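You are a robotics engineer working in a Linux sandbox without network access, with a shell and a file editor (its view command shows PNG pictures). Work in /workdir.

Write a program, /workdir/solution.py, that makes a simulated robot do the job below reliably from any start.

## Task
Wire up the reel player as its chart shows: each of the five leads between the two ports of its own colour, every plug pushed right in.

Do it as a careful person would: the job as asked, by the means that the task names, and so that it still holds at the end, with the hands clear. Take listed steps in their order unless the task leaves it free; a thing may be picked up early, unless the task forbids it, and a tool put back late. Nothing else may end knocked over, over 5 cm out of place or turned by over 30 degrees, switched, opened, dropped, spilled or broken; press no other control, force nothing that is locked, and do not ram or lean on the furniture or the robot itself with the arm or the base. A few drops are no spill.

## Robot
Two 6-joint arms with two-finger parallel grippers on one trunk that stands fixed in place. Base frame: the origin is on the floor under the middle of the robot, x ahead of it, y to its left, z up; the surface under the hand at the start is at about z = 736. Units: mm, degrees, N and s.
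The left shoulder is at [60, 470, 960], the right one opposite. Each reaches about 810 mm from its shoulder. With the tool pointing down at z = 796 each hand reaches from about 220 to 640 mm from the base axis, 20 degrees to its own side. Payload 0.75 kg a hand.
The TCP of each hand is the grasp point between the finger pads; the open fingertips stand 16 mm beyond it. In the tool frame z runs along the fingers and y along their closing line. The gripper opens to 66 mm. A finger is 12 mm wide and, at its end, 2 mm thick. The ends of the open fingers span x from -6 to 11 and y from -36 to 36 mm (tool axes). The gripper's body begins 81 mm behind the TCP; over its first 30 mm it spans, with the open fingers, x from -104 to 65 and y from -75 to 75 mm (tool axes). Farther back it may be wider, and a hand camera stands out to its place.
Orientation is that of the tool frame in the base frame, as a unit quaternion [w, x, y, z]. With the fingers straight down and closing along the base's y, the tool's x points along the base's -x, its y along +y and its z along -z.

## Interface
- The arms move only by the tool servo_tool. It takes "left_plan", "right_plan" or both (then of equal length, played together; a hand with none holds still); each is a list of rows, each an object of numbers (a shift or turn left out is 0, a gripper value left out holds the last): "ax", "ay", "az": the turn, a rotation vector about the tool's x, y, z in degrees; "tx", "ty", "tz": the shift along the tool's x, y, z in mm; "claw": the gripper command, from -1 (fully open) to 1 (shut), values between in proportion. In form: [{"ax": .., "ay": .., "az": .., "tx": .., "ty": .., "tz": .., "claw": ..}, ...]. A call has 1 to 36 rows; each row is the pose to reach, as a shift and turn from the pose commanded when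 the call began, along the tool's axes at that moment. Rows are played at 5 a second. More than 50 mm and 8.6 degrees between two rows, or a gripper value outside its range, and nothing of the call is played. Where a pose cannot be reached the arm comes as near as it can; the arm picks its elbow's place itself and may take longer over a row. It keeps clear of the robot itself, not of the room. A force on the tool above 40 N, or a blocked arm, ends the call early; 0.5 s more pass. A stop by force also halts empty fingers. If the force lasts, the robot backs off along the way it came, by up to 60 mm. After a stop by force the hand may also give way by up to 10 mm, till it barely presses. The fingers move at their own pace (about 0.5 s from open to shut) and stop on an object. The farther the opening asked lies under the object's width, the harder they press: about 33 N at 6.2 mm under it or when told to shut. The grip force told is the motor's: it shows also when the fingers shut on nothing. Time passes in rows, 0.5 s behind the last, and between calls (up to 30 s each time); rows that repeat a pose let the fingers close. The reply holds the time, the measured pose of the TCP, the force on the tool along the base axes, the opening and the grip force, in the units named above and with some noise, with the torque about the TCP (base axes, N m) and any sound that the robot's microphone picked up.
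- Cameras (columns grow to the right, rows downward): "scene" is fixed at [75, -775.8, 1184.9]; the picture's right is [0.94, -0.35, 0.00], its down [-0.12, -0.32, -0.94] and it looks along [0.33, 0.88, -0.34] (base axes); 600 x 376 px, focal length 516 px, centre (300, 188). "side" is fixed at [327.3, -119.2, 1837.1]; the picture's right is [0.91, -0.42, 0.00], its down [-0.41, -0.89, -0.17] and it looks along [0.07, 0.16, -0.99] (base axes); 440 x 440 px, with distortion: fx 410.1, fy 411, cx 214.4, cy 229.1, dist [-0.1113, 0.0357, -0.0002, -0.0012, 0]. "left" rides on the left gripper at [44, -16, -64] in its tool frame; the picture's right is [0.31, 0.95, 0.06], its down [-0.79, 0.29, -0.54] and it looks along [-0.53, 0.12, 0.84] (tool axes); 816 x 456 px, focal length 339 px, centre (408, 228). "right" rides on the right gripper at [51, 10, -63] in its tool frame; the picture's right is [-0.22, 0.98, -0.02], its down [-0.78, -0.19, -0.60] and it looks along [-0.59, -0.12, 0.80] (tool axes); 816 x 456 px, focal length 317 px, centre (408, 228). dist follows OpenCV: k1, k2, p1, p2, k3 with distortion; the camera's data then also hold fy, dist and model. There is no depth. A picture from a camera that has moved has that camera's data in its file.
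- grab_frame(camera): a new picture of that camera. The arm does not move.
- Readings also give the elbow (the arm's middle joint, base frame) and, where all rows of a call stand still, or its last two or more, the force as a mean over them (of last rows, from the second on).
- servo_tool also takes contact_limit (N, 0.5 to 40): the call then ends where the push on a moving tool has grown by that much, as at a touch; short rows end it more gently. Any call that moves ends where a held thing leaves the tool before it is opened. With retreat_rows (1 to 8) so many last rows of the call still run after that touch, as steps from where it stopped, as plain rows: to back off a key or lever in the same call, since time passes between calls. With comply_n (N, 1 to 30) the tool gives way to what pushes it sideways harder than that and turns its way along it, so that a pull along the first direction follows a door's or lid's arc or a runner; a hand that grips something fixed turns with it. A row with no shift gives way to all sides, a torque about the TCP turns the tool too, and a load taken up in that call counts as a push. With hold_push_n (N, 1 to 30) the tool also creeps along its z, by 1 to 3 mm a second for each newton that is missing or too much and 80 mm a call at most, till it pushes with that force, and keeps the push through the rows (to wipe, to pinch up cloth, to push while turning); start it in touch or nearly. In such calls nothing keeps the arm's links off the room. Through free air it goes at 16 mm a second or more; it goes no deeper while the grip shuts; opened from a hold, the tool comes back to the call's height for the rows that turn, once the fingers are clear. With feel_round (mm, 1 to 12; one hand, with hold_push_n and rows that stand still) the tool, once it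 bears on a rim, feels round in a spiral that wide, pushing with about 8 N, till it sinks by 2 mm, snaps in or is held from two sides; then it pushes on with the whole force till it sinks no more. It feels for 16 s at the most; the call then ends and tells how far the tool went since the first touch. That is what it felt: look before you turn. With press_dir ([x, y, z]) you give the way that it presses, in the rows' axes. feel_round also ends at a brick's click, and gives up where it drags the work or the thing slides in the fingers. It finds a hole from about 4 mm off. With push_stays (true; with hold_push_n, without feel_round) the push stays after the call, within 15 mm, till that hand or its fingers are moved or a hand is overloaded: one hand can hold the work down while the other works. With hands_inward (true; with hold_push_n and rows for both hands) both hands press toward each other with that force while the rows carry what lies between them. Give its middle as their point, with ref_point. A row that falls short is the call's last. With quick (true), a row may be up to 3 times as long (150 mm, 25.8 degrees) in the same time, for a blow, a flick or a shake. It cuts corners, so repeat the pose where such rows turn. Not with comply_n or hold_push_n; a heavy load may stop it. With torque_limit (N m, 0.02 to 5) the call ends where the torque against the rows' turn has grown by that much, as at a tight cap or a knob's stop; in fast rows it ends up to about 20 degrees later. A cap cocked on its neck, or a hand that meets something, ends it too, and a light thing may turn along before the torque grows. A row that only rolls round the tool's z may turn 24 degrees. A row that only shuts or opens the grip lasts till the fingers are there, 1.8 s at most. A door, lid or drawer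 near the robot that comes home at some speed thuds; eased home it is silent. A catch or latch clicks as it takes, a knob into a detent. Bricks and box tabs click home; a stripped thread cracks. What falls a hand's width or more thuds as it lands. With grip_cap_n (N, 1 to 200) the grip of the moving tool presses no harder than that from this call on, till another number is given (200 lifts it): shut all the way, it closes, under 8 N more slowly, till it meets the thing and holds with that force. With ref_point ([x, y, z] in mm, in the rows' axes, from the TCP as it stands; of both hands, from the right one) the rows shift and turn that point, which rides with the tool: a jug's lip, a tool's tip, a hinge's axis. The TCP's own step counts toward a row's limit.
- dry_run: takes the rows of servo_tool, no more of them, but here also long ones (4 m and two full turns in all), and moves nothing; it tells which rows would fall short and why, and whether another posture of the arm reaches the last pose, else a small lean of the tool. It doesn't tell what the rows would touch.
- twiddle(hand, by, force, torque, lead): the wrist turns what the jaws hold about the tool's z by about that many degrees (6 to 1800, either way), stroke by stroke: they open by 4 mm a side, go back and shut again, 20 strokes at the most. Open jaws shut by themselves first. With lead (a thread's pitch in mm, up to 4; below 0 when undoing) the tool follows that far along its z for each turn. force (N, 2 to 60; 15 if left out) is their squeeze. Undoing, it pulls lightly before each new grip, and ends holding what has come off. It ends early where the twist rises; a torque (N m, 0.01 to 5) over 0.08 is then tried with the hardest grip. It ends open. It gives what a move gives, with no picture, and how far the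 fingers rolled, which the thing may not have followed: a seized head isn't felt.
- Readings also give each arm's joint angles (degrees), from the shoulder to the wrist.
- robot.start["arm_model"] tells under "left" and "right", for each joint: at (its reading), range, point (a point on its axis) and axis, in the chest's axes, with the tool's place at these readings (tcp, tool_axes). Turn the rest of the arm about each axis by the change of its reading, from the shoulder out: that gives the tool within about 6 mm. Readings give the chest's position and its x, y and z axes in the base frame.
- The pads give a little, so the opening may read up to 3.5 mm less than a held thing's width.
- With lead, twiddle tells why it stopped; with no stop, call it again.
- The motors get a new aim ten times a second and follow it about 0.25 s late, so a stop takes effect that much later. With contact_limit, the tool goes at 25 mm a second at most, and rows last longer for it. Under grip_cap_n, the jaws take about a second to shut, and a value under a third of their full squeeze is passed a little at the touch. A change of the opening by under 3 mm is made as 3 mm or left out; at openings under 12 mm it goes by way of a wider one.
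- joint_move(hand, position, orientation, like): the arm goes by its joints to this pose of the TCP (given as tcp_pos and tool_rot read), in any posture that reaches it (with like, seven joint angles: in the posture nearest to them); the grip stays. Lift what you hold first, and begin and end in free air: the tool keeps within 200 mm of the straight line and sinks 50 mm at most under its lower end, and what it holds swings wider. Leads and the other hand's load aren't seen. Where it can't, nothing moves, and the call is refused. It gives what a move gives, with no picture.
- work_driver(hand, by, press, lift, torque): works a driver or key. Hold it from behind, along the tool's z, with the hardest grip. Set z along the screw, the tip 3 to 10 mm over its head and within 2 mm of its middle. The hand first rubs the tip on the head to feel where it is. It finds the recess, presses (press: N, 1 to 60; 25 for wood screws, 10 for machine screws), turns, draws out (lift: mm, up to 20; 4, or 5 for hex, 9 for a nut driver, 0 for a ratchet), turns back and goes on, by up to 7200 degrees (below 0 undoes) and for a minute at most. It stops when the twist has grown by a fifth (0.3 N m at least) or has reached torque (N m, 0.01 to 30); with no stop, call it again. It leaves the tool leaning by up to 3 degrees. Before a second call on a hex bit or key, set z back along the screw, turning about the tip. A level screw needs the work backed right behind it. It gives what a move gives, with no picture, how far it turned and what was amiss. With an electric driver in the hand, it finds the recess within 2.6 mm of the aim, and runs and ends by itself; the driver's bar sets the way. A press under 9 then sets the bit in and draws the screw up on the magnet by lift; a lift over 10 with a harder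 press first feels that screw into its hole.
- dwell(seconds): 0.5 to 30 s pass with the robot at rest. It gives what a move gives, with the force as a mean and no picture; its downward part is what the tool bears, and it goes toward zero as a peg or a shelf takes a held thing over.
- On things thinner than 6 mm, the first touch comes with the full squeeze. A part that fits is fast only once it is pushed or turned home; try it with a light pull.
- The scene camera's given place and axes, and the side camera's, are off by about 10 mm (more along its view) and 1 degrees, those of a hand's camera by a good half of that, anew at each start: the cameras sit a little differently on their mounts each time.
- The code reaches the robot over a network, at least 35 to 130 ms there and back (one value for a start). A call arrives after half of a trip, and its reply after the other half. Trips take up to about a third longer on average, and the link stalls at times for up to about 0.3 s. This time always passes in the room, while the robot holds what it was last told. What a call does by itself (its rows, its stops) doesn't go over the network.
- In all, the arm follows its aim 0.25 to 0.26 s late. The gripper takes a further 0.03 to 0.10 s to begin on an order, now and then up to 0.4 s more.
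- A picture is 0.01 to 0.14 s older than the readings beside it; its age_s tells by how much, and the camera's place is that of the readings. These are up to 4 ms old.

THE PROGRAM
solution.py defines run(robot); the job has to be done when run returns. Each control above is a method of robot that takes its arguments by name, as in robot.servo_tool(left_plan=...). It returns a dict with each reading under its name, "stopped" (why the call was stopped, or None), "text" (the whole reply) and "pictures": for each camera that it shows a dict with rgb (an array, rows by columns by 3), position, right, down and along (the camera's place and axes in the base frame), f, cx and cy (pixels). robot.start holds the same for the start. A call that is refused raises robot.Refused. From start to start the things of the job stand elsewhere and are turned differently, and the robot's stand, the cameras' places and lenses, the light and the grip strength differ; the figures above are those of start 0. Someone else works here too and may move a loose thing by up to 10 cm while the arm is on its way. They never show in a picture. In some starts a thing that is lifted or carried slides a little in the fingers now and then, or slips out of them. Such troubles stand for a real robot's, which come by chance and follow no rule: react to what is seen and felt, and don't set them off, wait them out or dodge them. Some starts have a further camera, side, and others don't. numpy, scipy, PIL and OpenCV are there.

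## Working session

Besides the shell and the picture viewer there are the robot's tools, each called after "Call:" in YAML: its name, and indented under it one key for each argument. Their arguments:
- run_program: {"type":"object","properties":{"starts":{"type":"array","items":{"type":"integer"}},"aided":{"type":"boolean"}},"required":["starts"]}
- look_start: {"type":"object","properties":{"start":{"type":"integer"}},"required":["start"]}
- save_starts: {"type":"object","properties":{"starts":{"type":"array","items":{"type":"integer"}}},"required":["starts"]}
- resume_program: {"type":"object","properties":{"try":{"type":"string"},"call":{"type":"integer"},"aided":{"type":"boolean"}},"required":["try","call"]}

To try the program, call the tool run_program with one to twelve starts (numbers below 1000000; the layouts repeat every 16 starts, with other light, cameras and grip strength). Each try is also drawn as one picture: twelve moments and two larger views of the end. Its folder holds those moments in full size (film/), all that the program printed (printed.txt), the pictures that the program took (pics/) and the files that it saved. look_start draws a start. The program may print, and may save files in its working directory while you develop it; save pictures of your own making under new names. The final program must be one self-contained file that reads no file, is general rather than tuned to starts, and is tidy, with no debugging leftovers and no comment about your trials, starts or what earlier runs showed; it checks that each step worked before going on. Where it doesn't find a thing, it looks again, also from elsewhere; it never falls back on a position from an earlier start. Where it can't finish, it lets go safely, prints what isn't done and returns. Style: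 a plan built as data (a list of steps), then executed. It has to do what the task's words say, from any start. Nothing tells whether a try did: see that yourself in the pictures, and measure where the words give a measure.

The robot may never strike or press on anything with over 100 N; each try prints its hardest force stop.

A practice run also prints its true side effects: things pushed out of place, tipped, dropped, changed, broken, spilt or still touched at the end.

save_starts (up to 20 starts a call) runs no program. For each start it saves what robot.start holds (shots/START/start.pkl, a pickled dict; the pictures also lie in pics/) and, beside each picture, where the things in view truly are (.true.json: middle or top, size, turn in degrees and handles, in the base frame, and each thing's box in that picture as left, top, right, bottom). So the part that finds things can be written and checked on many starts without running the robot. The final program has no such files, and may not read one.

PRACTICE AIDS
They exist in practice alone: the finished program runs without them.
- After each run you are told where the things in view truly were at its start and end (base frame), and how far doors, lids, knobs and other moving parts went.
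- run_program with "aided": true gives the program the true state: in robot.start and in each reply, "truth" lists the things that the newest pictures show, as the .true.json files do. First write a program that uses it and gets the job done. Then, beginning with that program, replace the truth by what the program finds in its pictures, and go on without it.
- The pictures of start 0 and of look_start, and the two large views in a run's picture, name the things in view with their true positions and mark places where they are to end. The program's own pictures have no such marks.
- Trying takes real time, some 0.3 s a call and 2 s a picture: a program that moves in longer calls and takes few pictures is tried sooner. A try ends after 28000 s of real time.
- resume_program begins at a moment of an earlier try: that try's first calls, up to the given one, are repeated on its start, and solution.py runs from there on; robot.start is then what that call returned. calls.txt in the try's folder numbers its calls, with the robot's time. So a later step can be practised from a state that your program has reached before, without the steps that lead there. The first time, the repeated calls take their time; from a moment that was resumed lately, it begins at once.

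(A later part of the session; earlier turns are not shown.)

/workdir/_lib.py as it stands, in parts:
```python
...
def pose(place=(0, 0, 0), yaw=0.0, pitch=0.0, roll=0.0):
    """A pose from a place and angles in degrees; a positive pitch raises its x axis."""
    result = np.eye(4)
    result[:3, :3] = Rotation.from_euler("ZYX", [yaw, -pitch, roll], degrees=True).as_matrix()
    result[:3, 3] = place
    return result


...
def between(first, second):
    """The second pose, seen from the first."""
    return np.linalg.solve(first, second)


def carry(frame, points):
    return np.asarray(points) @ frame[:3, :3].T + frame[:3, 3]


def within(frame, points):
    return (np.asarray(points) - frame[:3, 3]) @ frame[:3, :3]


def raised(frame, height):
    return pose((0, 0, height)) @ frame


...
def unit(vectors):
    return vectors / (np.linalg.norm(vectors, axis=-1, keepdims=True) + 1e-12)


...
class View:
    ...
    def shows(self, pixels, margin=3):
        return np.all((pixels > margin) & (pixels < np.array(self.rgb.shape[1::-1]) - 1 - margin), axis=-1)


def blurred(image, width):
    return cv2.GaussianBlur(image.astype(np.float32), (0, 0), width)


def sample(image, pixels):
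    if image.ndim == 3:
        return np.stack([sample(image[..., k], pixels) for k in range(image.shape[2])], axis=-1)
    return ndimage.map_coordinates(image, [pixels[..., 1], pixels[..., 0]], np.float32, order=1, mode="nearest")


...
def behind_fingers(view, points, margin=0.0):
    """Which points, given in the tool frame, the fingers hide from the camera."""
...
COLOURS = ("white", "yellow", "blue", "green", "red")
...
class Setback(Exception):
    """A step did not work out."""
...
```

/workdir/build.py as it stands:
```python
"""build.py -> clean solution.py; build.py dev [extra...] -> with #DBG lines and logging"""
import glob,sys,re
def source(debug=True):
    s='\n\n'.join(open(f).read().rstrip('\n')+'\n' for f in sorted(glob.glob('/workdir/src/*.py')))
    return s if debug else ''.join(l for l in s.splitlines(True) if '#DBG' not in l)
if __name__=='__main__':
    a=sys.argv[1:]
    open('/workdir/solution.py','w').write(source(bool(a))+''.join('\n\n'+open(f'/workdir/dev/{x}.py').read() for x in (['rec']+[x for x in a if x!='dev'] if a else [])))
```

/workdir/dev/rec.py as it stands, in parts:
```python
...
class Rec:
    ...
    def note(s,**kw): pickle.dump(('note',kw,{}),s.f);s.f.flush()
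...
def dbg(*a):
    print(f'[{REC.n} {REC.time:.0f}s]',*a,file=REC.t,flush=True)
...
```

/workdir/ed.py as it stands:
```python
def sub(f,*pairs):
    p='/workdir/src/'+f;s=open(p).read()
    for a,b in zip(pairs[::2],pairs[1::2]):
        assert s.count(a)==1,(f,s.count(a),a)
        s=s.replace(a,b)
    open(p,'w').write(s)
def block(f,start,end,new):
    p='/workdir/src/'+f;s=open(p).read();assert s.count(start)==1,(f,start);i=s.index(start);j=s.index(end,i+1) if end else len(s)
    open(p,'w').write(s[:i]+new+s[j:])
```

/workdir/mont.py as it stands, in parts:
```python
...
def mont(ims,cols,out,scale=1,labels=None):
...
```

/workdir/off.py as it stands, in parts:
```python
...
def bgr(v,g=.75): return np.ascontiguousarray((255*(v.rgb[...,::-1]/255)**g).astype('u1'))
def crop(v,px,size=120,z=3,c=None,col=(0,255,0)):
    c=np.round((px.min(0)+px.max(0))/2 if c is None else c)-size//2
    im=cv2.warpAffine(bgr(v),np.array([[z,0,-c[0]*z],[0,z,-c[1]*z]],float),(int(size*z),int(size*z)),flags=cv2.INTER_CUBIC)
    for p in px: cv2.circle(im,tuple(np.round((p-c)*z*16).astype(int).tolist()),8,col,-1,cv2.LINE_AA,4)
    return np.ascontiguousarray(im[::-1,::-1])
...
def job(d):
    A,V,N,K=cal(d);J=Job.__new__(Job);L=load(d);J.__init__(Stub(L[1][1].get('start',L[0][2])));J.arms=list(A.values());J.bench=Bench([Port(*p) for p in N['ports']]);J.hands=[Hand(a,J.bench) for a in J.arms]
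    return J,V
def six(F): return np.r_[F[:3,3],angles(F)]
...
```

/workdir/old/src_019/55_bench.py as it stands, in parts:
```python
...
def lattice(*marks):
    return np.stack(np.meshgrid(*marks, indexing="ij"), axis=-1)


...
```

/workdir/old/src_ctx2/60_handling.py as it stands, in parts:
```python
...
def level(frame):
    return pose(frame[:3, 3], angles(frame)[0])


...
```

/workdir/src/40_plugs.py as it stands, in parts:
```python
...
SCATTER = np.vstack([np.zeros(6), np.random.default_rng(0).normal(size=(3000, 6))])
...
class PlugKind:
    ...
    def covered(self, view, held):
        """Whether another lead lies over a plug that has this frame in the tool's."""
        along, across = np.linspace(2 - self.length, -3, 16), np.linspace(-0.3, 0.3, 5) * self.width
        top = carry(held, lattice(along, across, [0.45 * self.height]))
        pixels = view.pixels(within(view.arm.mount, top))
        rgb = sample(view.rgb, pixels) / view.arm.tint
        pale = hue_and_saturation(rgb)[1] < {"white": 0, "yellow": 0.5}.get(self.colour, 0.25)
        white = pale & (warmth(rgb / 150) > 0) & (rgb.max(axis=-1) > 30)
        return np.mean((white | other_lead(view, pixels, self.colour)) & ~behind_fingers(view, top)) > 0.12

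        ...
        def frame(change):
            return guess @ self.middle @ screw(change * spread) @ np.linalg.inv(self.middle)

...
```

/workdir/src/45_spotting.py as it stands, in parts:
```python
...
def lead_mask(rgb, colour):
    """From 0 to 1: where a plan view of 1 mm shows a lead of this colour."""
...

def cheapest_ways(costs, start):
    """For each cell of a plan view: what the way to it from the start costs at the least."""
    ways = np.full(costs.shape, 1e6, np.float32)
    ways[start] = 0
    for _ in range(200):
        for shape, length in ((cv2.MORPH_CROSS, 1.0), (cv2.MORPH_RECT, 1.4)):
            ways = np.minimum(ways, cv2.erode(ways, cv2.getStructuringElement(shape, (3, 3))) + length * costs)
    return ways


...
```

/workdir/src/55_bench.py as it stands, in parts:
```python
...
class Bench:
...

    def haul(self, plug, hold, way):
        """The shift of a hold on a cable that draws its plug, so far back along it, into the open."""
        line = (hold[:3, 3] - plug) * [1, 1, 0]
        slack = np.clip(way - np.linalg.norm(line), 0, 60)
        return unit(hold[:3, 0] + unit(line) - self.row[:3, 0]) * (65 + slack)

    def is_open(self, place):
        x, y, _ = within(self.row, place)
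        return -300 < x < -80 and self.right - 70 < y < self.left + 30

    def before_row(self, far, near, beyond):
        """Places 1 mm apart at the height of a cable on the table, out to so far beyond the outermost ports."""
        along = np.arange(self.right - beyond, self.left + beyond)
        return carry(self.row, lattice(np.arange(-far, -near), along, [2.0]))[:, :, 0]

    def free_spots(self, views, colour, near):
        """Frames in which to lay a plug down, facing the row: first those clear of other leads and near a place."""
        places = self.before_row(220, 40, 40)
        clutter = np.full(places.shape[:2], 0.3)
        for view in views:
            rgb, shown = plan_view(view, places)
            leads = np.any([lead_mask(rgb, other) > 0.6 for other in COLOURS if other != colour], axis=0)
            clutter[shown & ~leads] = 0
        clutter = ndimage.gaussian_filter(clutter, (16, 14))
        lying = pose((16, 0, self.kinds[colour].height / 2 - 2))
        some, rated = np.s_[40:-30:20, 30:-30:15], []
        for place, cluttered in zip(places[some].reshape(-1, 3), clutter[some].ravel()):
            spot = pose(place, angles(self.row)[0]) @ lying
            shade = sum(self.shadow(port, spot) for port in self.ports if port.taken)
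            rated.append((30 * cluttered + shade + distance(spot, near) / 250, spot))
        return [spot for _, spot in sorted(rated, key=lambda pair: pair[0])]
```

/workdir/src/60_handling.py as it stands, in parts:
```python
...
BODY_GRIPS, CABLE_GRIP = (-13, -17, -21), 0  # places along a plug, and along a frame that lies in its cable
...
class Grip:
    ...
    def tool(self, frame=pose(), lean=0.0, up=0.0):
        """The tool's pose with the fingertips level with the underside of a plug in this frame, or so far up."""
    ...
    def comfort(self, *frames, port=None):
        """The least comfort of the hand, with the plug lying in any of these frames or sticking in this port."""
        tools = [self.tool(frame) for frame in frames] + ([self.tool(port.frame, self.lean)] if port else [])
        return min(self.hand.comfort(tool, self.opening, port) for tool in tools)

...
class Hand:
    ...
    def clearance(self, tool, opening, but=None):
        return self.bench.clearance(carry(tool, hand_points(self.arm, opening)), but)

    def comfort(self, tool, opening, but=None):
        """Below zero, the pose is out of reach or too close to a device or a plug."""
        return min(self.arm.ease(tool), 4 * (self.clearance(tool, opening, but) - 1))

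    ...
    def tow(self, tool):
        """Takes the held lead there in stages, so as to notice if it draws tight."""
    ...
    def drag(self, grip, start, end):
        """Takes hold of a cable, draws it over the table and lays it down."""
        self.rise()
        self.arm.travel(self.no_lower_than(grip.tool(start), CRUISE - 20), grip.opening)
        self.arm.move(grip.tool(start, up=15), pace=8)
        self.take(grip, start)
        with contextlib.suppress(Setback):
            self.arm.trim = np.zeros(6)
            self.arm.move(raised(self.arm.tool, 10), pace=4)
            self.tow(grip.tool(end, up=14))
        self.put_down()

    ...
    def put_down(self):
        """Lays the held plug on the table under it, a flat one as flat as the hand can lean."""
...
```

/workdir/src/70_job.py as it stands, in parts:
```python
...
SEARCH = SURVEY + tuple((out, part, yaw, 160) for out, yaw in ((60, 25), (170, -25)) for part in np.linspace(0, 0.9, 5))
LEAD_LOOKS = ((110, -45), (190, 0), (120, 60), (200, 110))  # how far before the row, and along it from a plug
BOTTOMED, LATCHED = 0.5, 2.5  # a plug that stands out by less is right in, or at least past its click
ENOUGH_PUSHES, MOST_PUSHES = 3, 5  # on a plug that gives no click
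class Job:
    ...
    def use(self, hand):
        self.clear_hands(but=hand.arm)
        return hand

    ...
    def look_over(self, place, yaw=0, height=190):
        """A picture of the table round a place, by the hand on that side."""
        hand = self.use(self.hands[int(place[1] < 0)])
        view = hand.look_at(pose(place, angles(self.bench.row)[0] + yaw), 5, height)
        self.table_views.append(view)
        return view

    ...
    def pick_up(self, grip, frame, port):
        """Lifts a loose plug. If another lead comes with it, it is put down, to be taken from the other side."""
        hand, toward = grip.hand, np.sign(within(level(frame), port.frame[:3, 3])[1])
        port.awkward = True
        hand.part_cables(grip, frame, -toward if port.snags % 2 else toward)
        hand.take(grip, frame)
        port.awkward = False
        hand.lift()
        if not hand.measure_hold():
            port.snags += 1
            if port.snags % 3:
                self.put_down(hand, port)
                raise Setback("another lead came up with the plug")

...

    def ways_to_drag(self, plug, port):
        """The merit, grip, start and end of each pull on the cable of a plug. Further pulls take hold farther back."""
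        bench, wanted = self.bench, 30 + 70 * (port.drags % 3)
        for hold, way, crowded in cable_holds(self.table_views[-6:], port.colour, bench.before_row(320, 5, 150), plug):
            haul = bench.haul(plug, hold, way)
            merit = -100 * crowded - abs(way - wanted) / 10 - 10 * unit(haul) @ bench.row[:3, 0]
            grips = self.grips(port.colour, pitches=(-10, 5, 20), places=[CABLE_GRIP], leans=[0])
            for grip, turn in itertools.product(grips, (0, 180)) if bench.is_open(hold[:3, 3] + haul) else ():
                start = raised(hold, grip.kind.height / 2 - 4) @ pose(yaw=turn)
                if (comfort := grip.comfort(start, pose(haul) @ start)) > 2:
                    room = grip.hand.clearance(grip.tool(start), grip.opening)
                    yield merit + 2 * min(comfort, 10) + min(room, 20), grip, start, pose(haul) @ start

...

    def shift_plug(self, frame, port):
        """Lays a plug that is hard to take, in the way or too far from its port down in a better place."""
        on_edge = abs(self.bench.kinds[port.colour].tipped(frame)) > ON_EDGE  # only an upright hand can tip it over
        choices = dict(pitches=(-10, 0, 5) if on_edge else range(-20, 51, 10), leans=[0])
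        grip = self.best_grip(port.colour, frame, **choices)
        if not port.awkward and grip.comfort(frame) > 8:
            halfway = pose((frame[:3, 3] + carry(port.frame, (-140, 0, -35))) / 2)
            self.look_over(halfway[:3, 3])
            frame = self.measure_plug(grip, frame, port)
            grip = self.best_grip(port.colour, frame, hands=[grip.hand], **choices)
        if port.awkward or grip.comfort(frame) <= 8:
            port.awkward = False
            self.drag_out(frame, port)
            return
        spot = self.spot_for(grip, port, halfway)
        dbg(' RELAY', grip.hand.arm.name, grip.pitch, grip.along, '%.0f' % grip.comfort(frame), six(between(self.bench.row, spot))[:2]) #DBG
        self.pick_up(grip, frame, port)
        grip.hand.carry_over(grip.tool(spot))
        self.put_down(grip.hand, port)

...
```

```bash
cd /workdir && cat > e.py <<'E'
from ed import *
sub('40_plugs.py','np.linspace(2 - self.length, -3, 16)','np.linspace(2 - self.length, -4, 16)','[0.45 * self.height]','[0.35 * self.height]')
block('45_spotting.py','def cheapest_ways',None,'''class LeadMap:
    """Tells where in space several pictures agree that there is a lead of one of some colours."""

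    def __init__(self, views, colours):
        self.views, self.images = views, []
        for view in views:
            rgb = blurred(view.rgb, 0.7) / view.arm.tint
            masks = {colour: lead_mask(rgb / (np.percentile(rgb, 85) + 1), colour) for colour in COLOURS}
            wanted = np.max([masks[colour] for colour in colours], axis=0)
            self.images.append(blurred(wanted + np.max(list(masks.values()), axis=0) - 1, 1.2))

    def votes(self, points):
        """By how many the pictures that show such a lead at each point outnumber those that show no lead there."""
        votes = 0
        for view, image in zip(self.views, self.images):
            pixels = view.pixels(within(view.camera, points))
            votes += sample(image, pixels) * (view.shows(pixels) & ~behind_fingers(view, within(view.tool, points)))
        return votes


def trace_cable(own, boot, table):
    """Points 5 mm apart along the cable that leaves a plug's boot, which lies in about this frame."""
    steps = SCATTER[:, None, :3] * [2, 6, 12] + [[0], [1]] * (SCATTER[:, None, 3:] * 1.5 - [5, 0, 0])
    ways, scores = carry(boot, steps), -0.3 * (SCATTER ** 2).sum(axis=1)
    for _ in range(26):
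        scores += own.votes(ways[:, -1]) - 9 * (ways[:, -1, 2] < table - 2)
        best = np.argsort(-scores)
        best = best[np.sort(np.unique(ways[best, -1] // 2, axis=0, return_index=True)[1])[:100]].repeat(30)
        turns = SCATTER[:len(best), :3]
        steps = 5 * unit(unit(ways[best, -1] - ways[best, -2]) + 0.3 * turns)
        ways, scores = np.hstack([ways[best], ways[best, -1:] + steps[:, None]]), scores[best] - 0.2 * (turns ** 2).sum(axis=1)
    return ways[scores.argmax()]


def cable_holds(views, kind, plug, table):
    """Places where the cable of a plug can be taken. For each one: its frame, with x leading away from the plug,
    the way along the cable to it, and the share of the fingers' room beside it that leads take up."""
    own, leads = LeadMap(views, [kind.colour]), LeadMap(views, COLOURS)
    points = trace_cable(own, plug @ pose((-kind.length, 0, 0)), table)
    votes = own.votes(points)
    for k in range(2, len(points) - 2):
        x, y, z = unit(points[k + 2] - points[k - 2])
        if votes[k - 1:k + 2].mean() > 1.2 and np.sum(votes[:k] < 0) < 4 and abs(z) < 0.7:
            hold = pose(points[k], np.degrees(np.arctan2(y, x)))
            room = carry(hold, lattice(range(-6, 7, 2), np.r_[-15:-6, 7:16], np.arange(table - 4 - hold[2, 3], 20, 2)))
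            yield hold, 5 * k, np.mean(leads.votes(room).max(axis=2) > 0.7 * votes[k])
''')
block('55_bench.py','    def haul(self','    def is_open','''    def haul(self, plug, hold):
        """The shift of a hold on a cable that draws its plug into the open."""
        pull = 55 * unit(hold[:3, 0] + unit((hold[:3, 3] - plug[:3, 3]) * [1, 1, 0]))
        nearest = within(self.row, np.array([plug[:3, 3], hold[:3, 3]]) + pull)[:, 0].max()
        return pull - np.clip(nearest + 75, 0, 110) * self.row[:3, 0]

''')
sub('55_bench.py','-300 < x < -80','-300 < x < -60')
block('55_bench.py','    def before_row','    def free_spots','')
sub('55_bench.py','''        places = self.before_row(220, 40, 40)
''','''        places = lattice(np.arange(-220, -40), np.arange(self.right - 40, self.left + 40), [2.0])
        places = carry(self.row, places[:, :, 0])
''')
block('70_job.py','    def ways_to_drag','    def shift_plug','''    def ways_to_drag(self, frame, port):
        """The merit, grip, start and end of each pull on the cable of a plug. Further pulls take hold elsewhere."""
        bench, wanted = self.bench, DRAG_HOLDS[port.drags % len(DRAG_HOLDS)]
        grips = self.grips(port.colour, pitches=(-10, 5, 20), places=[CABLE_GRIP], leans=[0])
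        for hold, way, crowded in cable_holds(self.table_views[-5:], bench.kinds[port.colour], frame, bench.table):
            haul = pose(bench.haul(frame, hold))
            for grip, turn in itertools.product(grips, (180, 0)) if bench.is_open(haul @ hold) else ():
                start = raised(hold, grip.kind.height / 2 - min(hold[2, 3] - bench.table + 2, 7)) @ pose(yaw=turn)
                if (comfort := grip.comfort(start, haul @ start)) > 2:
                    room = grip.hand.clearance(grip.tool(start), grip.opening)
                    merit = 2 * min(comfort, 10) + min(room, 15) - 60 * crowded - abs(way - wanted) / 4
                    yield merit, grip, start, haul @ start

    def drag_out(self, frame, port):
        """Draws a plug that the fingers can't get at into the open by its cable."""
        row = self.bench.row
        for shift in CABLE_LOOKS:
            with contextlib.suppress(Setback):
                self.look_over(carry(level(frame), (-60, 0, 0)) + row[:3, :2] @ shift)
        options = list(self.ways_to_drag(frame, port))
        REC.note(drag=(port.colour, frame)) #DBG
        port.drags += 1
        if not options:
            raise Setback("neither the plug nor its cable can be reached")
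        _, grip, start, end = max(options, key=lambda option: option[0])
        dbg(' RELAY drag', grip.hand.arm.name, grip.pitch, within(row, frame[:3, 3])[:2], six(between(row, start))[:4], six(between(row, end))[:2]) #DBG
        self.use(grip.hand).drag(grip, start, end)
        self.loose[port.colour][:1] = [pose(0.8 * (end[:3, 3] - start[:3, 3])) @ frame]

''')
sub('55_bench.py','''    def is_open(self, place):
        x, y, _ = within(self.row, place)''','''    def is_open(self, frame):
        x, y, _ = within(self.row, frame[:3, 3])''')
block('70_job.py','LEAD_LOOKS =','BOTTOMED,','''CABLE_LOOKS = ((-10, 55), (-55, 0), (-10, -55))  # shifts from a cable, in the row's axes
DRAG_HOLDS = (15, 50, 90)  # how far behind a plug
''')
sub('70_job.py','''            if port.snags % 3:
                self.put_down(hand, port)
''','''            if port.snags % 4:
                port.awkward = port.snags % 4 == 2
                self.put_down(hand, port)
''','''        """Lifts a loose plug. If another lead comes with it, it is put down, to be taken from the other side."""''',
'''        """Lifts a loose plug. If another lead comes with it, it is put down, to be taken in another way."""''')
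sub('60_handling.py','''            self.tow(grip.tool(end, up=14))
''','''            self.tow(grip.tool(end, up=14))
''')
E
python3 e.py && cat > d31.py <<'E'
from off import *
import re
def cases(d):
    last=None
    for l in open(d+'/dbg.txt'):
        n=int(l[1:].split()[0])
        if 'STEP' in l and l.split()[3].isdigit(): pi=int(l.split()[3])
        if ' spot (' in l: last=[float(x) for x in l.split('(')[1].split('|')[0].split()]
        if 'RELAY drag' in l: yield n,pi,last
def show(J,V,n,pi,last,c=None):
    B=J.bench
    for p in B.ports: p.taken=True
    p=B.ports[pi];p.taken=False;K=B.kinds[p.colour]
    J.table_views=vs=[V[k] for k in sorted(V) if k<=n][-5:];F=B.row@pose((*last[:2],5),last[2]);t=time.time()
    own=LeadMap(vs,[p.colour]);P=trace_cable(own,F@pose((-K.length,0,0)),B.table);vo=own.votes(P)
    O=list(J.ways_to_drag(F,p));print(n,len(O),'%.1fs'%(time.time()-t),(P[::3,2]-B.table).round(),vo[::3].round(1))
    if O: m,g,s,e=max(O,key=lambda o:o[0]);print('   %.0f'%m,g.hand.arm.name,g.pitch,six(between(B.row,s))[:4],six(between(B.row,e))[:2])
    out=[]
    for v in sorted(vs,key=lambda v:-(v.shows(v.pixels(within(v.camera,P)))&~behind_fingers(v,within(v.tool,P)))[:16].sum())[:2]:
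        px=v.pixels(within(v.camera,P));im=bgr(v)
        if O: a,b=v.pixels(within(v.camera,np.array([s[:3,3],e[:3,3]]))).astype(int).tolist();cv2.arrowedLine(im,a,b,(0,128,255),1)
        v2=copy.copy(v);v2.rgb=(255*(im[...,::-1]/255)**1.33)
        out.append(crop(v2,px,190,1.25,col=(255,0,255)))
    return out
ims=[]
for a in sys.argv[1:]:
    d,ks=a.split(':');d=glob.glob('runs/'+d+'*')[0];J,V=job(d);C=list(cases(d))
    for k in ks.split(','): ims+=show(J,V,*C[int(k)])
mont(ims,6,'v/m.png',1)
E
OPENBLAS_NUM_THREADS=1 python3 d31.py 027:0,1,5,10,11,14,21,22 026:2 025:2,3,7
```

```text
20 53 5.0s [15. 26. 34. 36. 30. 16.  7.  7. 18. 32.] [3.9 3.8 3.4 4.  4.  4.  4.  4.  4.  2.4]
   11 left 20 [-109.01   95.93    6.46   29.64] [-75.    87.59]
340 1 5.1s [18. 20. 33. 28. 17.  5. -2.  3. 12. 21.] [5.  4.9 4.  3.4 5.  5.  3.6 5.  5.  5. ]
   2 right 20 [ -12.1  -184.6    23.91    3.62] [ -94.1  -130.07]
487 1 4.2s [ 7. 11. 24. 27. 19.  6.  2. 13. 23. 29.] [5.  4.8 4.7 5.  5.  5.  5.  5.  5.  4.8]
   -10 right 20 [ -20.03 -183.65   25.46  -18.95] [-101.03 -235.84]
694 74 6.5s [ 9. 13. 22. 31. 37. 41. 41. 36. 29. 22.] [3.  2.8 2.9 4.  3.4 3.5 3.5 3.4 2.6 2.7]
   15 left 20 [-73.38  15.38  38.6    4.75] [-147.38   10.6 ]
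738 70 4.7s [17. 24. 38. 50. 57. 56. 47. 36. 29. 23.] [4.8 4.  4.  3.3 2.6 0.8 1.  3.3 3.6 4. ]
   -21 left 20 [-45.64  46.48  25.9   41.47] [-112.64   90.56]
1003 0 4.5s [ 9. 15. 27. 19.  9.  1. -0.  8. 22. 37.] [5.  4.9 4.6 4.9 5.  5.  4.9 4.9 4.9 0.5]
1433 0 4.1s [-0.  4. 15. 17.  8. -1.  1. 14. 28. 41.] [5.  4.6 5.  5.  5.  4.9 2.  4.8 5.  5. ]
1571 26 5.0s [ 3.  5. 17. 20. 13.  0.  0. 10. 21. 20.] [5.  4.3 4.9 4.9 4.8 5.  4.9 4.9 4.8 4.8]
   21 right 5 [ -47.41 -280.32   16.11  -43.8 ] [-104.41 -324.43]
485 60 4.9s [ 5.  7. 18. 30. 37. 37. 30. 17.  4. -4.] [4.1 3.8 2.9 4.  4.4 4.2 4.5 4.9 5.  2.3]
   -4 left 5 [-55.08 165.25  27.49  37.51] [-96.14 201.85]
251 10 4.5s [11. 22. 29. 21.  8.  6. 18. 18.  6. -6.] [1.5 4.8 4.4 4.8 5.  4.7 5.  4.5 5.  3.1]
   3 right 20 [ -49.86 -152.82   24.3    56.5 ] [-104.65 -148.07]
372 92 6.2s [ 0. 11. 22. 31. 39. 39. 30. 25. 22. 24.] [5.  5.  4.8 3.9 4.  4.  3.8 3.3 3.3 3. ]
   8 left -10 [-107.38   76.05   20.32 -129.92] [-150.34   41.69]
563 16 4.1s [ 3. 11. 22. 21. 13.  1.  3. 16. 28. 41.] [3.6 1.3 2.2 5.  4.5 4.6 3.9 4.9 4.9 2.3]
   -20 left 20 [-46.83 146.93   2.94 -40.27] [-75.   130.49]
```

View /workdir/v/m.png

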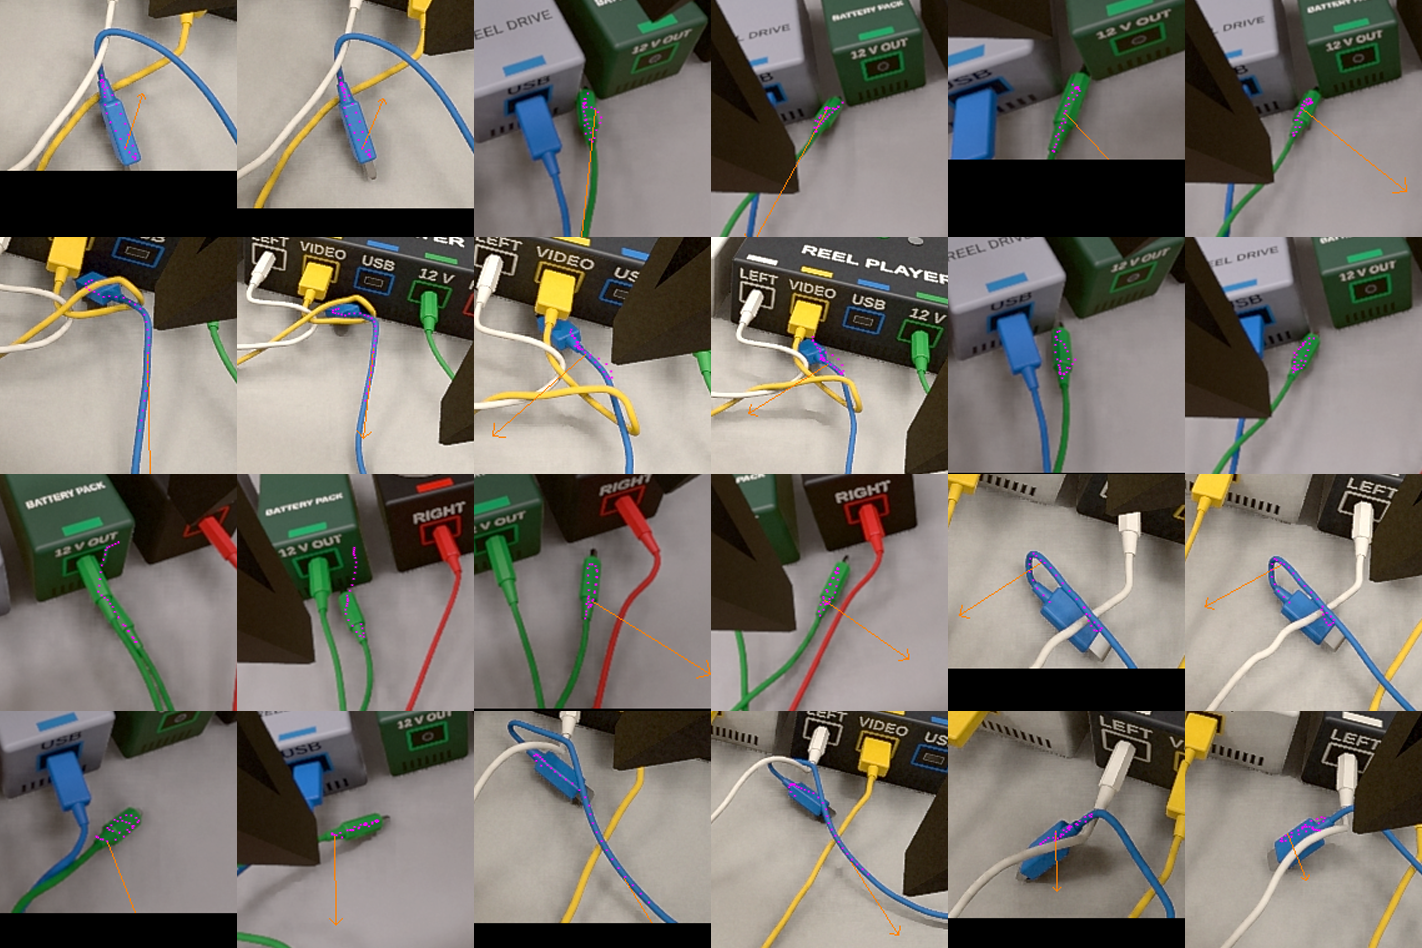

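```bash
cd /workdir && cat > e.py <<'E'
from ed import *
block('45_spotting.py','def trace_cable','def cable_holds','''def trace_cable(own, kind, plug, table):
    """Points 5 mm apart along the cable of a plug that lies in about this frame."""
    boots = SCATTER[:, :3] * [2, 6, 12] - [kind.length, 0, 0]
    ways = carry(plug, np.stack([boots, boots + 1.5 * SCATTER[:, 3:] - [5, 0, 0]], axis=1))
    scores = -0.5 * (SCATTER ** 2).sum(axis=1)
    for _ in range(26):
        ends = ways[:, -1]
        on_plug = np.linalg.norm((ends - (plug @ kind.middle)[:3, 3])[:, :2], axis=1) < 15
        doubled_back = np.any(np.linalg.norm((ways[:, :-4] - ends[:, None])[..., :2], axis=2) < 7, axis=1)
        scores += own.votes(ends, 0.4) - 5 * (on_plug | doubled_back | (ends[:, 2] < table - 2))
        best = np.argsort(-scores)
        best = best[np.sort(np.unique(ends[best] // 2, axis=0, return_index=True)[1])[:100]].repeat(30)
        turns = SCATTER[:len(best), :3]
        onward = ends[best] + 5 * unit(unit(ends[best] - ways[best, -2]) + 0.3 * turns)
        ways, scores = np.hstack([ways[best], onward[:, None]]), scores[best] - 0.2 * (turns ** 2).sum(axis=1)
    return ways[scores.argmax()]


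''')
sub('45_spotting.py','trace_cable(own, plug @ pose((-kind.length, 0, 0)), table)','trace_cable(own, kind, plug, table)',
'def votes(self, points):','def votes(self, points, doubt=0.0):',
'''            votes += sample(image, pixels) * (view.shows(pixels) & ~behind_fingers(view, within(view.tool, points)))
''','''            shown = view.shows(pixels) & ~behind_fingers(view, within(view.tool, points))
            votes += (sample(image, pixels) - doubt) * shown
''')
E
python3 e.py; OPENBLAS_NUM_THREADS=1 python3 d31.py 027:0,1,5,10,11,14,21,22 026:2 025:2,3,7
```

```text
Traceback (most recent call last):
  File "/workdir/d31.py", line 28, in <module>
    for k in ks.split(','): ims+=show(J,V,*C[int(k)])
                                 ~~~~^^^^^^^^^^^^^^^^
  File "/workdir/d31.py", line 15, in show
    own=LeadMap(vs,[p.colour]);P=trace_cable(own,F@pose((-K.length,0,0)),B.table);vo=own.votes(P)
                                 ~~~~~~~~~~~^^^^^^^^^^^^^^^^^^^^^^^^^^^^^^^^^^^^^
TypeError: trace_cable() missing 1 required positional argument: 'table'
```

View /workdir/v/m.png

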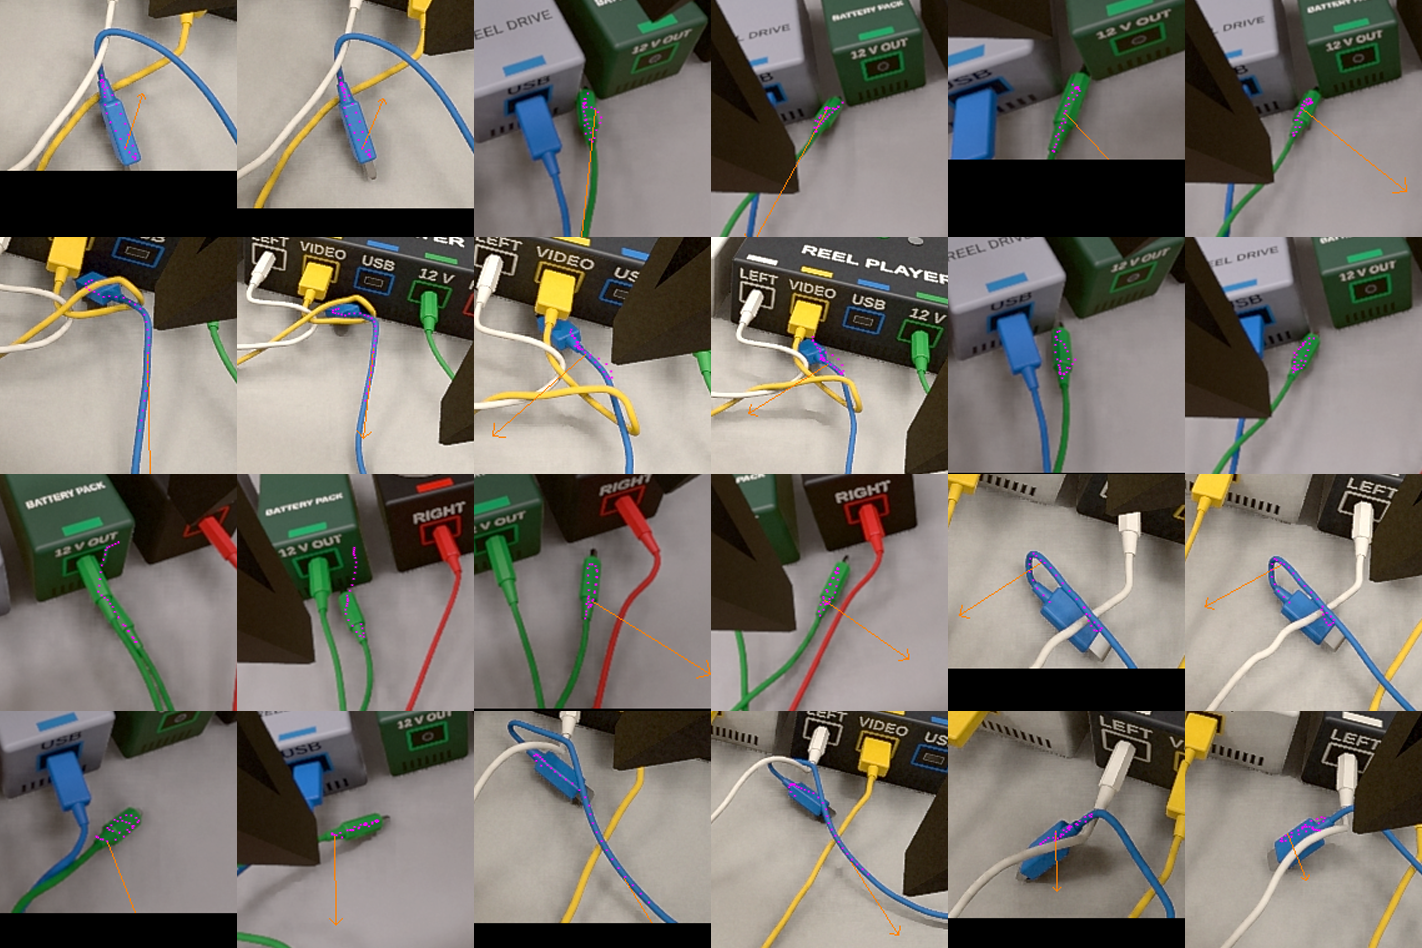

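```bash
cd /workdir && sed -i 's/trace_cable(own,F@pose((-K.length,0,0)),B.table)/trace_cable(own,K,F,B.table)/' d31.py; OPENBLAS_NUM_THREADS=1 python3 d31.py 027:0,1,5,10,11,14,21,22 026:2 025:2,3,7
```

```text
20 98 6.0s [15. 25. 35. 44. 49. 55. 57. 55. 52. 47.] [3.9 3.1 1.9 3.4 3.6 3.6 3.1 4.5 4.5 3.8]
   7 left -10 [-86.31  70.69  53.87  51.23] [-84.76  15.71]
340 70 6.8s [15. 23. 28. 34. 40. 48. 51. 51. 46. 41.] [5.  4.9 3.7 2.7 2.7 3.  2.7 2.9 2.9 2.5]
   11 right -10 [ -86.98 -132.36   50.61  -36.58] [-168.98 -101.39]
487 0 4.6s [ 7. 11. 23. 34. 44. 47. 45. 34. 21.  8.] [5.  4.7 4.1 4.1 1.  2.7 4.6 5.  4.7 2.8]
694 71 6.4s [ 8. 11. 20. 29. 37. 41. 42. 37. 29. 21.] [3.1 2.8 3.7 4.  3.2 3.5 3.5 3.3 2.6 2.5]
   14 left 20 [-75.64  14.8   36.6    5.52] [-149.64    9.52]
738 44 3.7s [ 14.  23.  35.  48.  54.  61.  72.  86.  99. 110.] [4.  4.4 4.  3.4 2.9 2.  0.8 0.  1.3 0.7]
   -38 left 20 [-63.09  53.76  53.96  33.64] [-130.09   30.48]
1003 85 6.5s [15. 17. 21. 25. 29. 33. 38. 36. 30. 23.] [5.  4.8 3.3 2.8 3.1 2.5 2.6 3.  2.9 0.7]
   20 right -10 [ -83.12 -131.68   31.97  139.18] [-157.12  -99.23]
1433 8 4.1s [ 2.  9. 23. 33. 40. 37. 28. 16.  6. -3.] [5.  4.9 3.9 4.4 5.  5.  5.  5.  5.  4.6]
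   -27 right 20 [ -27.81 -228.97   37.65   13.97] [ -94.81 -174.76]
1571 110 6.5s [ 7.  8.  9.  7. 13. 17. 23. 28. 24. 18.] [5.  4.7 3.1 3.2 3.4 2.5 3.  2.  1.1 1.3]
   24 right 5 [ -52.64 -275.2     7.21  148.29] [-109.64 -246.1 ]
485 11 4.7s [ 8.  5. 14. 18. 12.  0. -2.  6. 20. 32.] [4.4 4.4 2.9 1.  1.8 2.6 2.2 4.4 4.8 4.3]
   -7 left 5 [-55.25 167.23   4.2   47.05] [-75.  211.6]
251 95 6.1s [19. 26. 34. 41. 48. 54. 56. 48. 37. 24.] [4.9 3.4 2.8 2.7 2.9 3.8 2.1 2.4 2.5 1.8]
   2 right 20 [ -61.02 -120.85   39.48  -71.56] [-98.02 -69.12]
372 84 6.2s [ 0. 10. 22. 29. 32. 34. 30. 28. 21. 19.] [5.  4.9 3.9 3.2 4.  3.9 3.8 3.1 3.4 3.3]
   9 left -10 [-105.29   76.96   18.89 -122.33] [-145.83   39.79]
563 56 5.7s [ 4. 11. 24. 38. 50. 51. 44. 40. 37. 31.] [3.6 1.1 2.1 3.1 3.5 3.8 4.7 4.1 3.5 2.6]
   -1 left -10 [ -79.78   64.24   33.05 -158.13] [-114.07   21.24]
```

View /workdir/v/m.png

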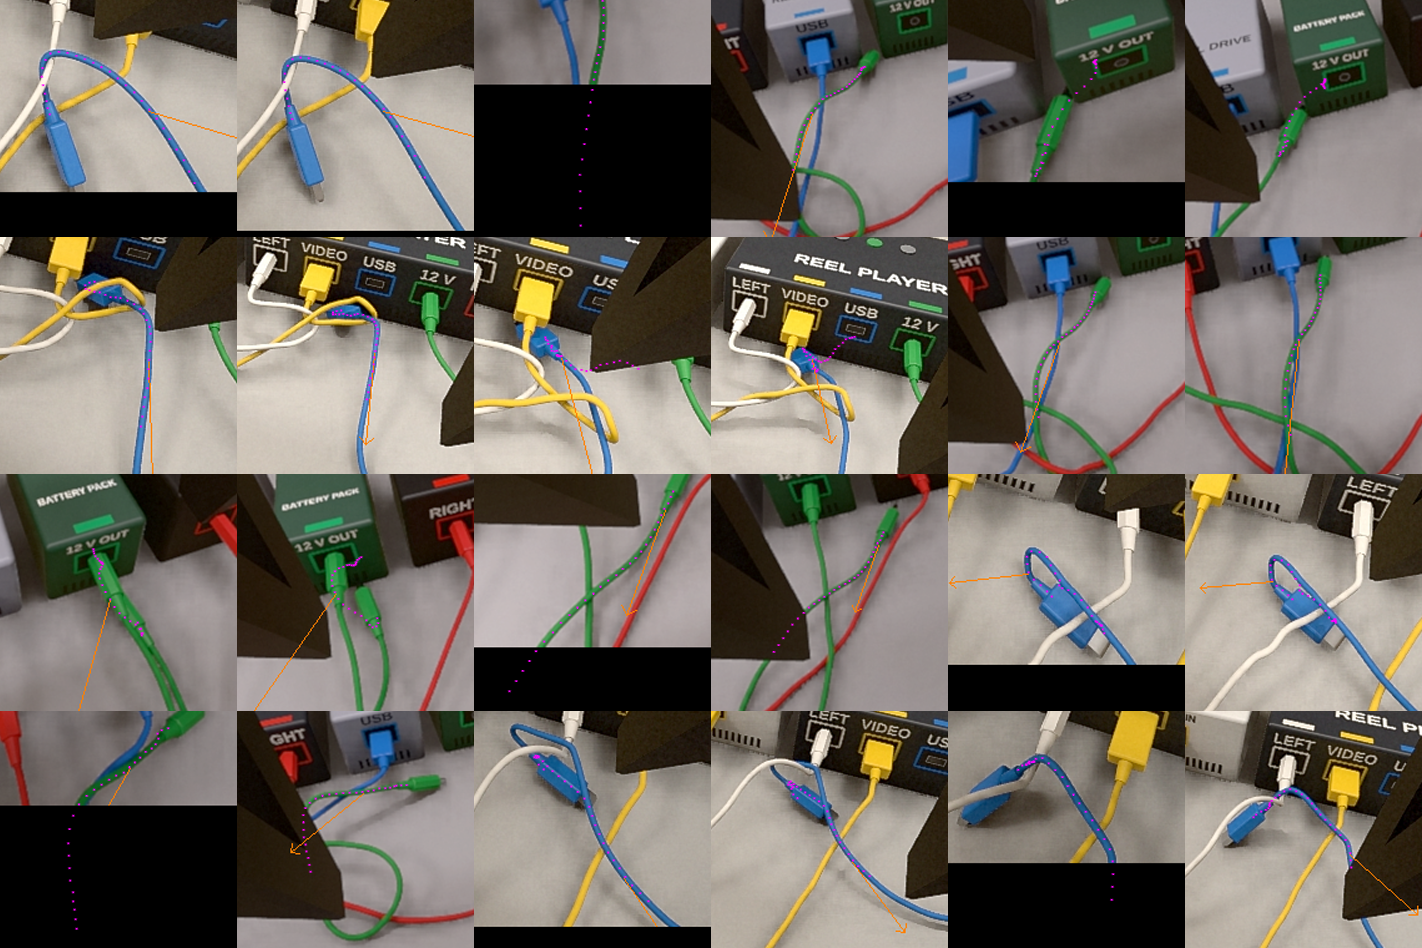

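```bash
cd /workdir && cat > e.py <<'E'
from ed import *
block('45_spotting.py','class LeadMap',None,'''class LeadMap:
    """Tells where several pictures agree that there is a lead of one of some colours, by places in the given frame."""

    def __init__(self, views, colours, frame):
        self.views, self.frame, self.images = views, frame, []
        for view in views:
            rgb = blurred(view.rgb, 0.7) / view.arm.tint
            masks = {colour: lead_mask(rgb / (np.percentile(rgb, 85) + 1), colour) for colour in COLOURS}
            wanted = np.max([masks[colour] for colour in colours], axis=0)
            self.images.append(blurred(wanted + np.max(list(masks.values()), axis=0) - 1, 1.0))

    def votes(self, places):
        """Each picture that shows such a lead at a place counts for it; each one that shows no lead, twice against."""
        points, votes = carry(self.frame, places), 0
        for view, image in zip(self.views, self.images):
            pixels = view.pixels(within(view.camera, points))
            vote = sample(image, pixels) * (view.shows(pixels) & ~behind_fingers(view, within(view.tool, points)))
            votes += np.minimum(vote, 2 * vote)
        return votes


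def trace_cable(own, kind, plug):
    """Points 5 mm apart along the cable of a plug, in the row's frame."""
    boots = SCATTER[:, :3] * [2, 6, 12] - [kind.length, 0, 0]
    ways = carry(plug, np.stack([boots, boots + 1.5 * SCATTER[:, 3:] - [5, 0, 0]], axis=1))
    scores = -0.3 * (SCATTER ** 2).sum(axis=1)
    for _ in range(24):
        ends, headings = ways[:, -1], unit(ways[:, -1] - ways[:, -2])
        astray = (ends[:, 0] > -8) | (ends[:, 2] < -2) | (ends[:, 2] > 70)
        astray |= np.linalg.norm((ends - (plug @ kind.middle)[:3, 3])[:, :2], axis=1) < 15
        astray |= np.any(np.linalg.norm((ways[:, :-4] - ends[:, None])[..., :2], axis=2) < 7, axis=1)
        scores += 3 * np.tanh(own.votes(ends) / 3) - 3 * astray - headings[:, 2] ** 2
        best = np.argsort(-scores)
        best = best[np.sort(np.unique(ends[best] // 2, axis=0, return_index=True)[1])[:100]].repeat(30)
        turns = SCATTER[:len(best), :3]
        onward = ends[best] + 5 * unit(headings[best] + 0.3 * turns)
        ways, scores = np.hstack([ways[best], onward[:, None]]), scores[best] - 0.12 * (turns ** 2).sum(axis=1)
    return ways[scores.argmax()]


def cable_holds(views, kind, plug, row):
    """Places where the cable of a plug can be taken. For each one: its frame, with x leading away from the plug,
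    the way along the cable to it, and the share of the fingers' room beside it that leads take up."""
    own, leads = LeadMap(views, [kind.colour], row), LeadMap(views, COLOURS, row)
    points = trace_cable(own, kind, between(row, plug))
    votes = own.votes(points)
    for k in range(2, len(points) - 2):
        x, y, z = unit(points[k + 2] - points[k - 2])
        if votes[k - 1:k + 2].mean() > 1.2 and np.sum(votes[:k] < 0) < 4 and abs(z) < 0.7:
            hold = pose(points[k], np.degrees(np.arctan2(y, x)))
            room = carry(hold, lattice(range(-6, 7, 2), np.r_[-15:-6, 7:16], range(-6, 21, 2)))
            yield row @ hold, 5 * k, np.mean(leads.votes(room).max(axis=2) > 0.7 * votes[k])
''')
sub('70_job.py','frame, bench.table):','frame, bench.row):')
E
python3 e.py; sed -i 's/own=LeadMap(vs,\[p.colour\]);P=trace_cable(own,K,F,B.table);vo=own.votes(P)/own=LeadMap(vs,[p.colour],B.row);P=trace_cable(own,K,between(B.row,F));vo=own.votes(P);P=carry(B.row,P)/; s/,190,1.25,/,190,1.05,/; s/\[:16\].sum())\[:2\]/[:16].sum())[:1]/;s/mont(ims,6/mont(ims,7/' d31.py;  OPENBLAS_NUM_THREADS=1 python3 d31.py 027:0,5,11,21 026:2 025:7 021_start19:0 021_start21:0,1,2 021_start30:0 022_start35:0 022_start37:0 023_start53:0,1 023_start57:0 024_start4805:0
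```

```text
20 88 5.7s [23. 25. 35. 46. 50. 50. 50. 50. 49.] [4.  0.4 2.9 3.8 3.8 3.8 4.5 4.6 4.7]
   19 left 20 [-78.26 118.46  22.01  27.68] [-75.   146.67]
487 58 6.4s [10. 12. 17. 21. 23. 27. 31. 32. 29.] [5.  4.5 3.  2.  2.1 2.8 3.2 3.4 3.1]
   18 right 20 [ -81.18 -138.19   28.    -30.27] [-162.18 -109.88]
738 44 5.4s [23. 25. 30. 42. 43. 37. 24. 18.  7.] [4.  4.7 3.4 1.2 3.  4.  4.  4.  2.8]
   6 left 20 [-51.46  40.58  26.44  33.2 ] [-118.46   10.1 ]
1433 94 7.1s [ 5.  5.  5. 10. 14. 21. 26. 31. 32.] [5.  4.7 4.1 3.4 2.8 3.  3.7 3.3 2. ]
   29 right 20 [ -74.64 -250.21    7.22   -6.9 ] [-141.64 -250.28]
485 46 6.0s [11. 11. 11.  4. -0. -1.  2. 10. 17.] [ 4.9  3.6  2.7  0.6  3.  -0.4  3.4  4.   4.6]
   7 left 5 [-51.58 169.58  10.76  16.75] [-75.   203.03]
563 46 4.9s [ 3. 11. 24. 38. 48. 50. 46. 42. 38.] [3.3 1.5 2.1 2.9 3.9 3.9 4.6 4.3 3.4]
   8 left -10 [-54.65  95.25  46.37  59.82] [-75.    40.81]
128 173 5.7s [ 7.  7.  5.  3.  5.  9. 19. 27. 35.] [5.  4.8 3.6 3.9 3.9 3.  2.  1.  1. ]
   34 left -10 [-163.83   23.89    3.64  154.95] [-211.06   52.08]
783 5 3.7s [ 8.  9. 13. 16. 20. 20. 20. 20. 20.] [2.  2.  1.9 1.8 1.  1.  0.  0.  0. ]
   20 right 20 [ -75.45 -128.38   15.96   32.96] [-135.45 -158.61]
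843 35 3.6s [11. 19. 31. 42. 48. 46. 46. 49. 52.] [4.9 2.7 0.9 2.8 1.9 1.4 1.  1.  0. ]
   33 right 20 [ -83.95 -135.01   14.02   31.26] [-131.33 -162.95]
1227 0 2.4s [10. 10. 11. 13. 14. 18. 20. 22. 24.] [1.  1.  0.9 1.  0.9 0.9 0.  0.  0. ]
645 70 4.9s [ 3.  5.  4.  5.  7.  7. 10. 13. 16.] [4.8 5.  3.2 3.1 2.  0.9 1.  0.  0. ]
   32 right -10 [-110.86   -7.54    2.77 -168.64] [-164.39  -20.17]
168 151 5.2s [8. 6. 6. 5. 6. 6. 8. 8. 7.] [5.  4.9 4.5 5.  3.9 2.  1.  0.  0. ]
   35 left -10 [-159.5    20.39    3.77  141.1 ] [-203.34   53.6 ]
747 64 5.5s [13. 12. 11.  9.  8.  8.  7.  7.  7.] [3.  1.9 0.7 1.9 1.9 1.9 1.9 1.  1. ]
   25 right 20 [ -84.34 -131.82    6.13   28.95] [-140.34 -161.2 ]
753 90 6.1s [13. 16. 24. 31. 26. 19. 18. 17. 18.] [ 3.   2.9  2.9 -0.3  1.7  1.8  1.8  1.   1. ]
   24 right 20 [ -83.5  -126.64   23.76   34.36] [-139.5  -157.08]
812 81 5.5s [ 7. 14. 22. 23. 20. 15. 12. 11. 11.] [ 4.9  2.7  0.9 -1.   0.3  1.9  2.   2.   1. ]
   35 right 20 [ -87.12 -135.04   11.73   33.9 ] [-134.47 -163.03]
916 108 6.0s [19. 22. 26. 23. 20. 20. 24. 19. 17.] [3.  3.  2.1 1.6 4.6 4.9 1.7 0.5 1.8]
   31 right 20 [ -94.29 -352.38   19.51  -45.68] [-132.82 -313.13]
761 86 6.2s [13. 14. 17. 12. 10.  7.  6.  6.  6.] [4.  4.  2.7 1.7 1.8 1.9 1.9 2.  2. ]
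   24 right 20 [ -85.01 -132.24    7.77   31.29] [-142.01 -162.16]
```

View /workdir/v/m.png

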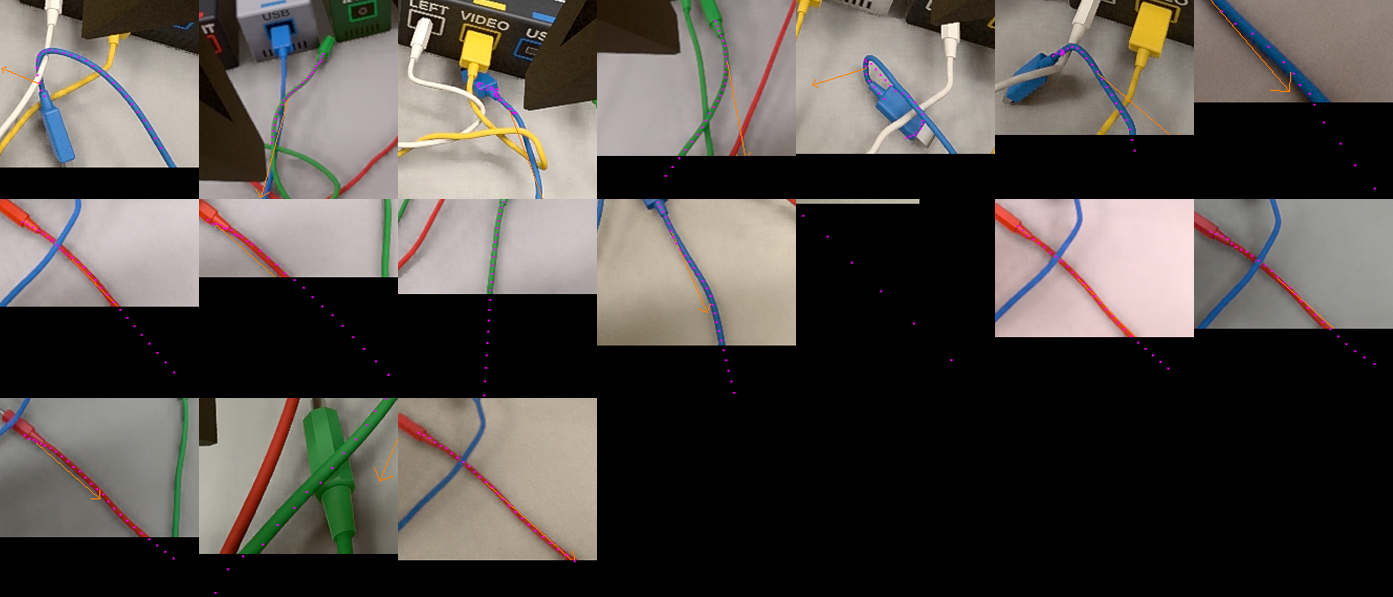

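```bash
cd /workdir && cat > e.py <<'E'
from ed import *
sub('70_job.py','bench.table + 2, 7))','bench.table + 2, 13))')
E
python3 e.py; python3 build.py && python3 names.py solution.py; python3 build.py dev state go
```

```text
undefined set()
unused {'run'}
attrs set only set()
long []
```

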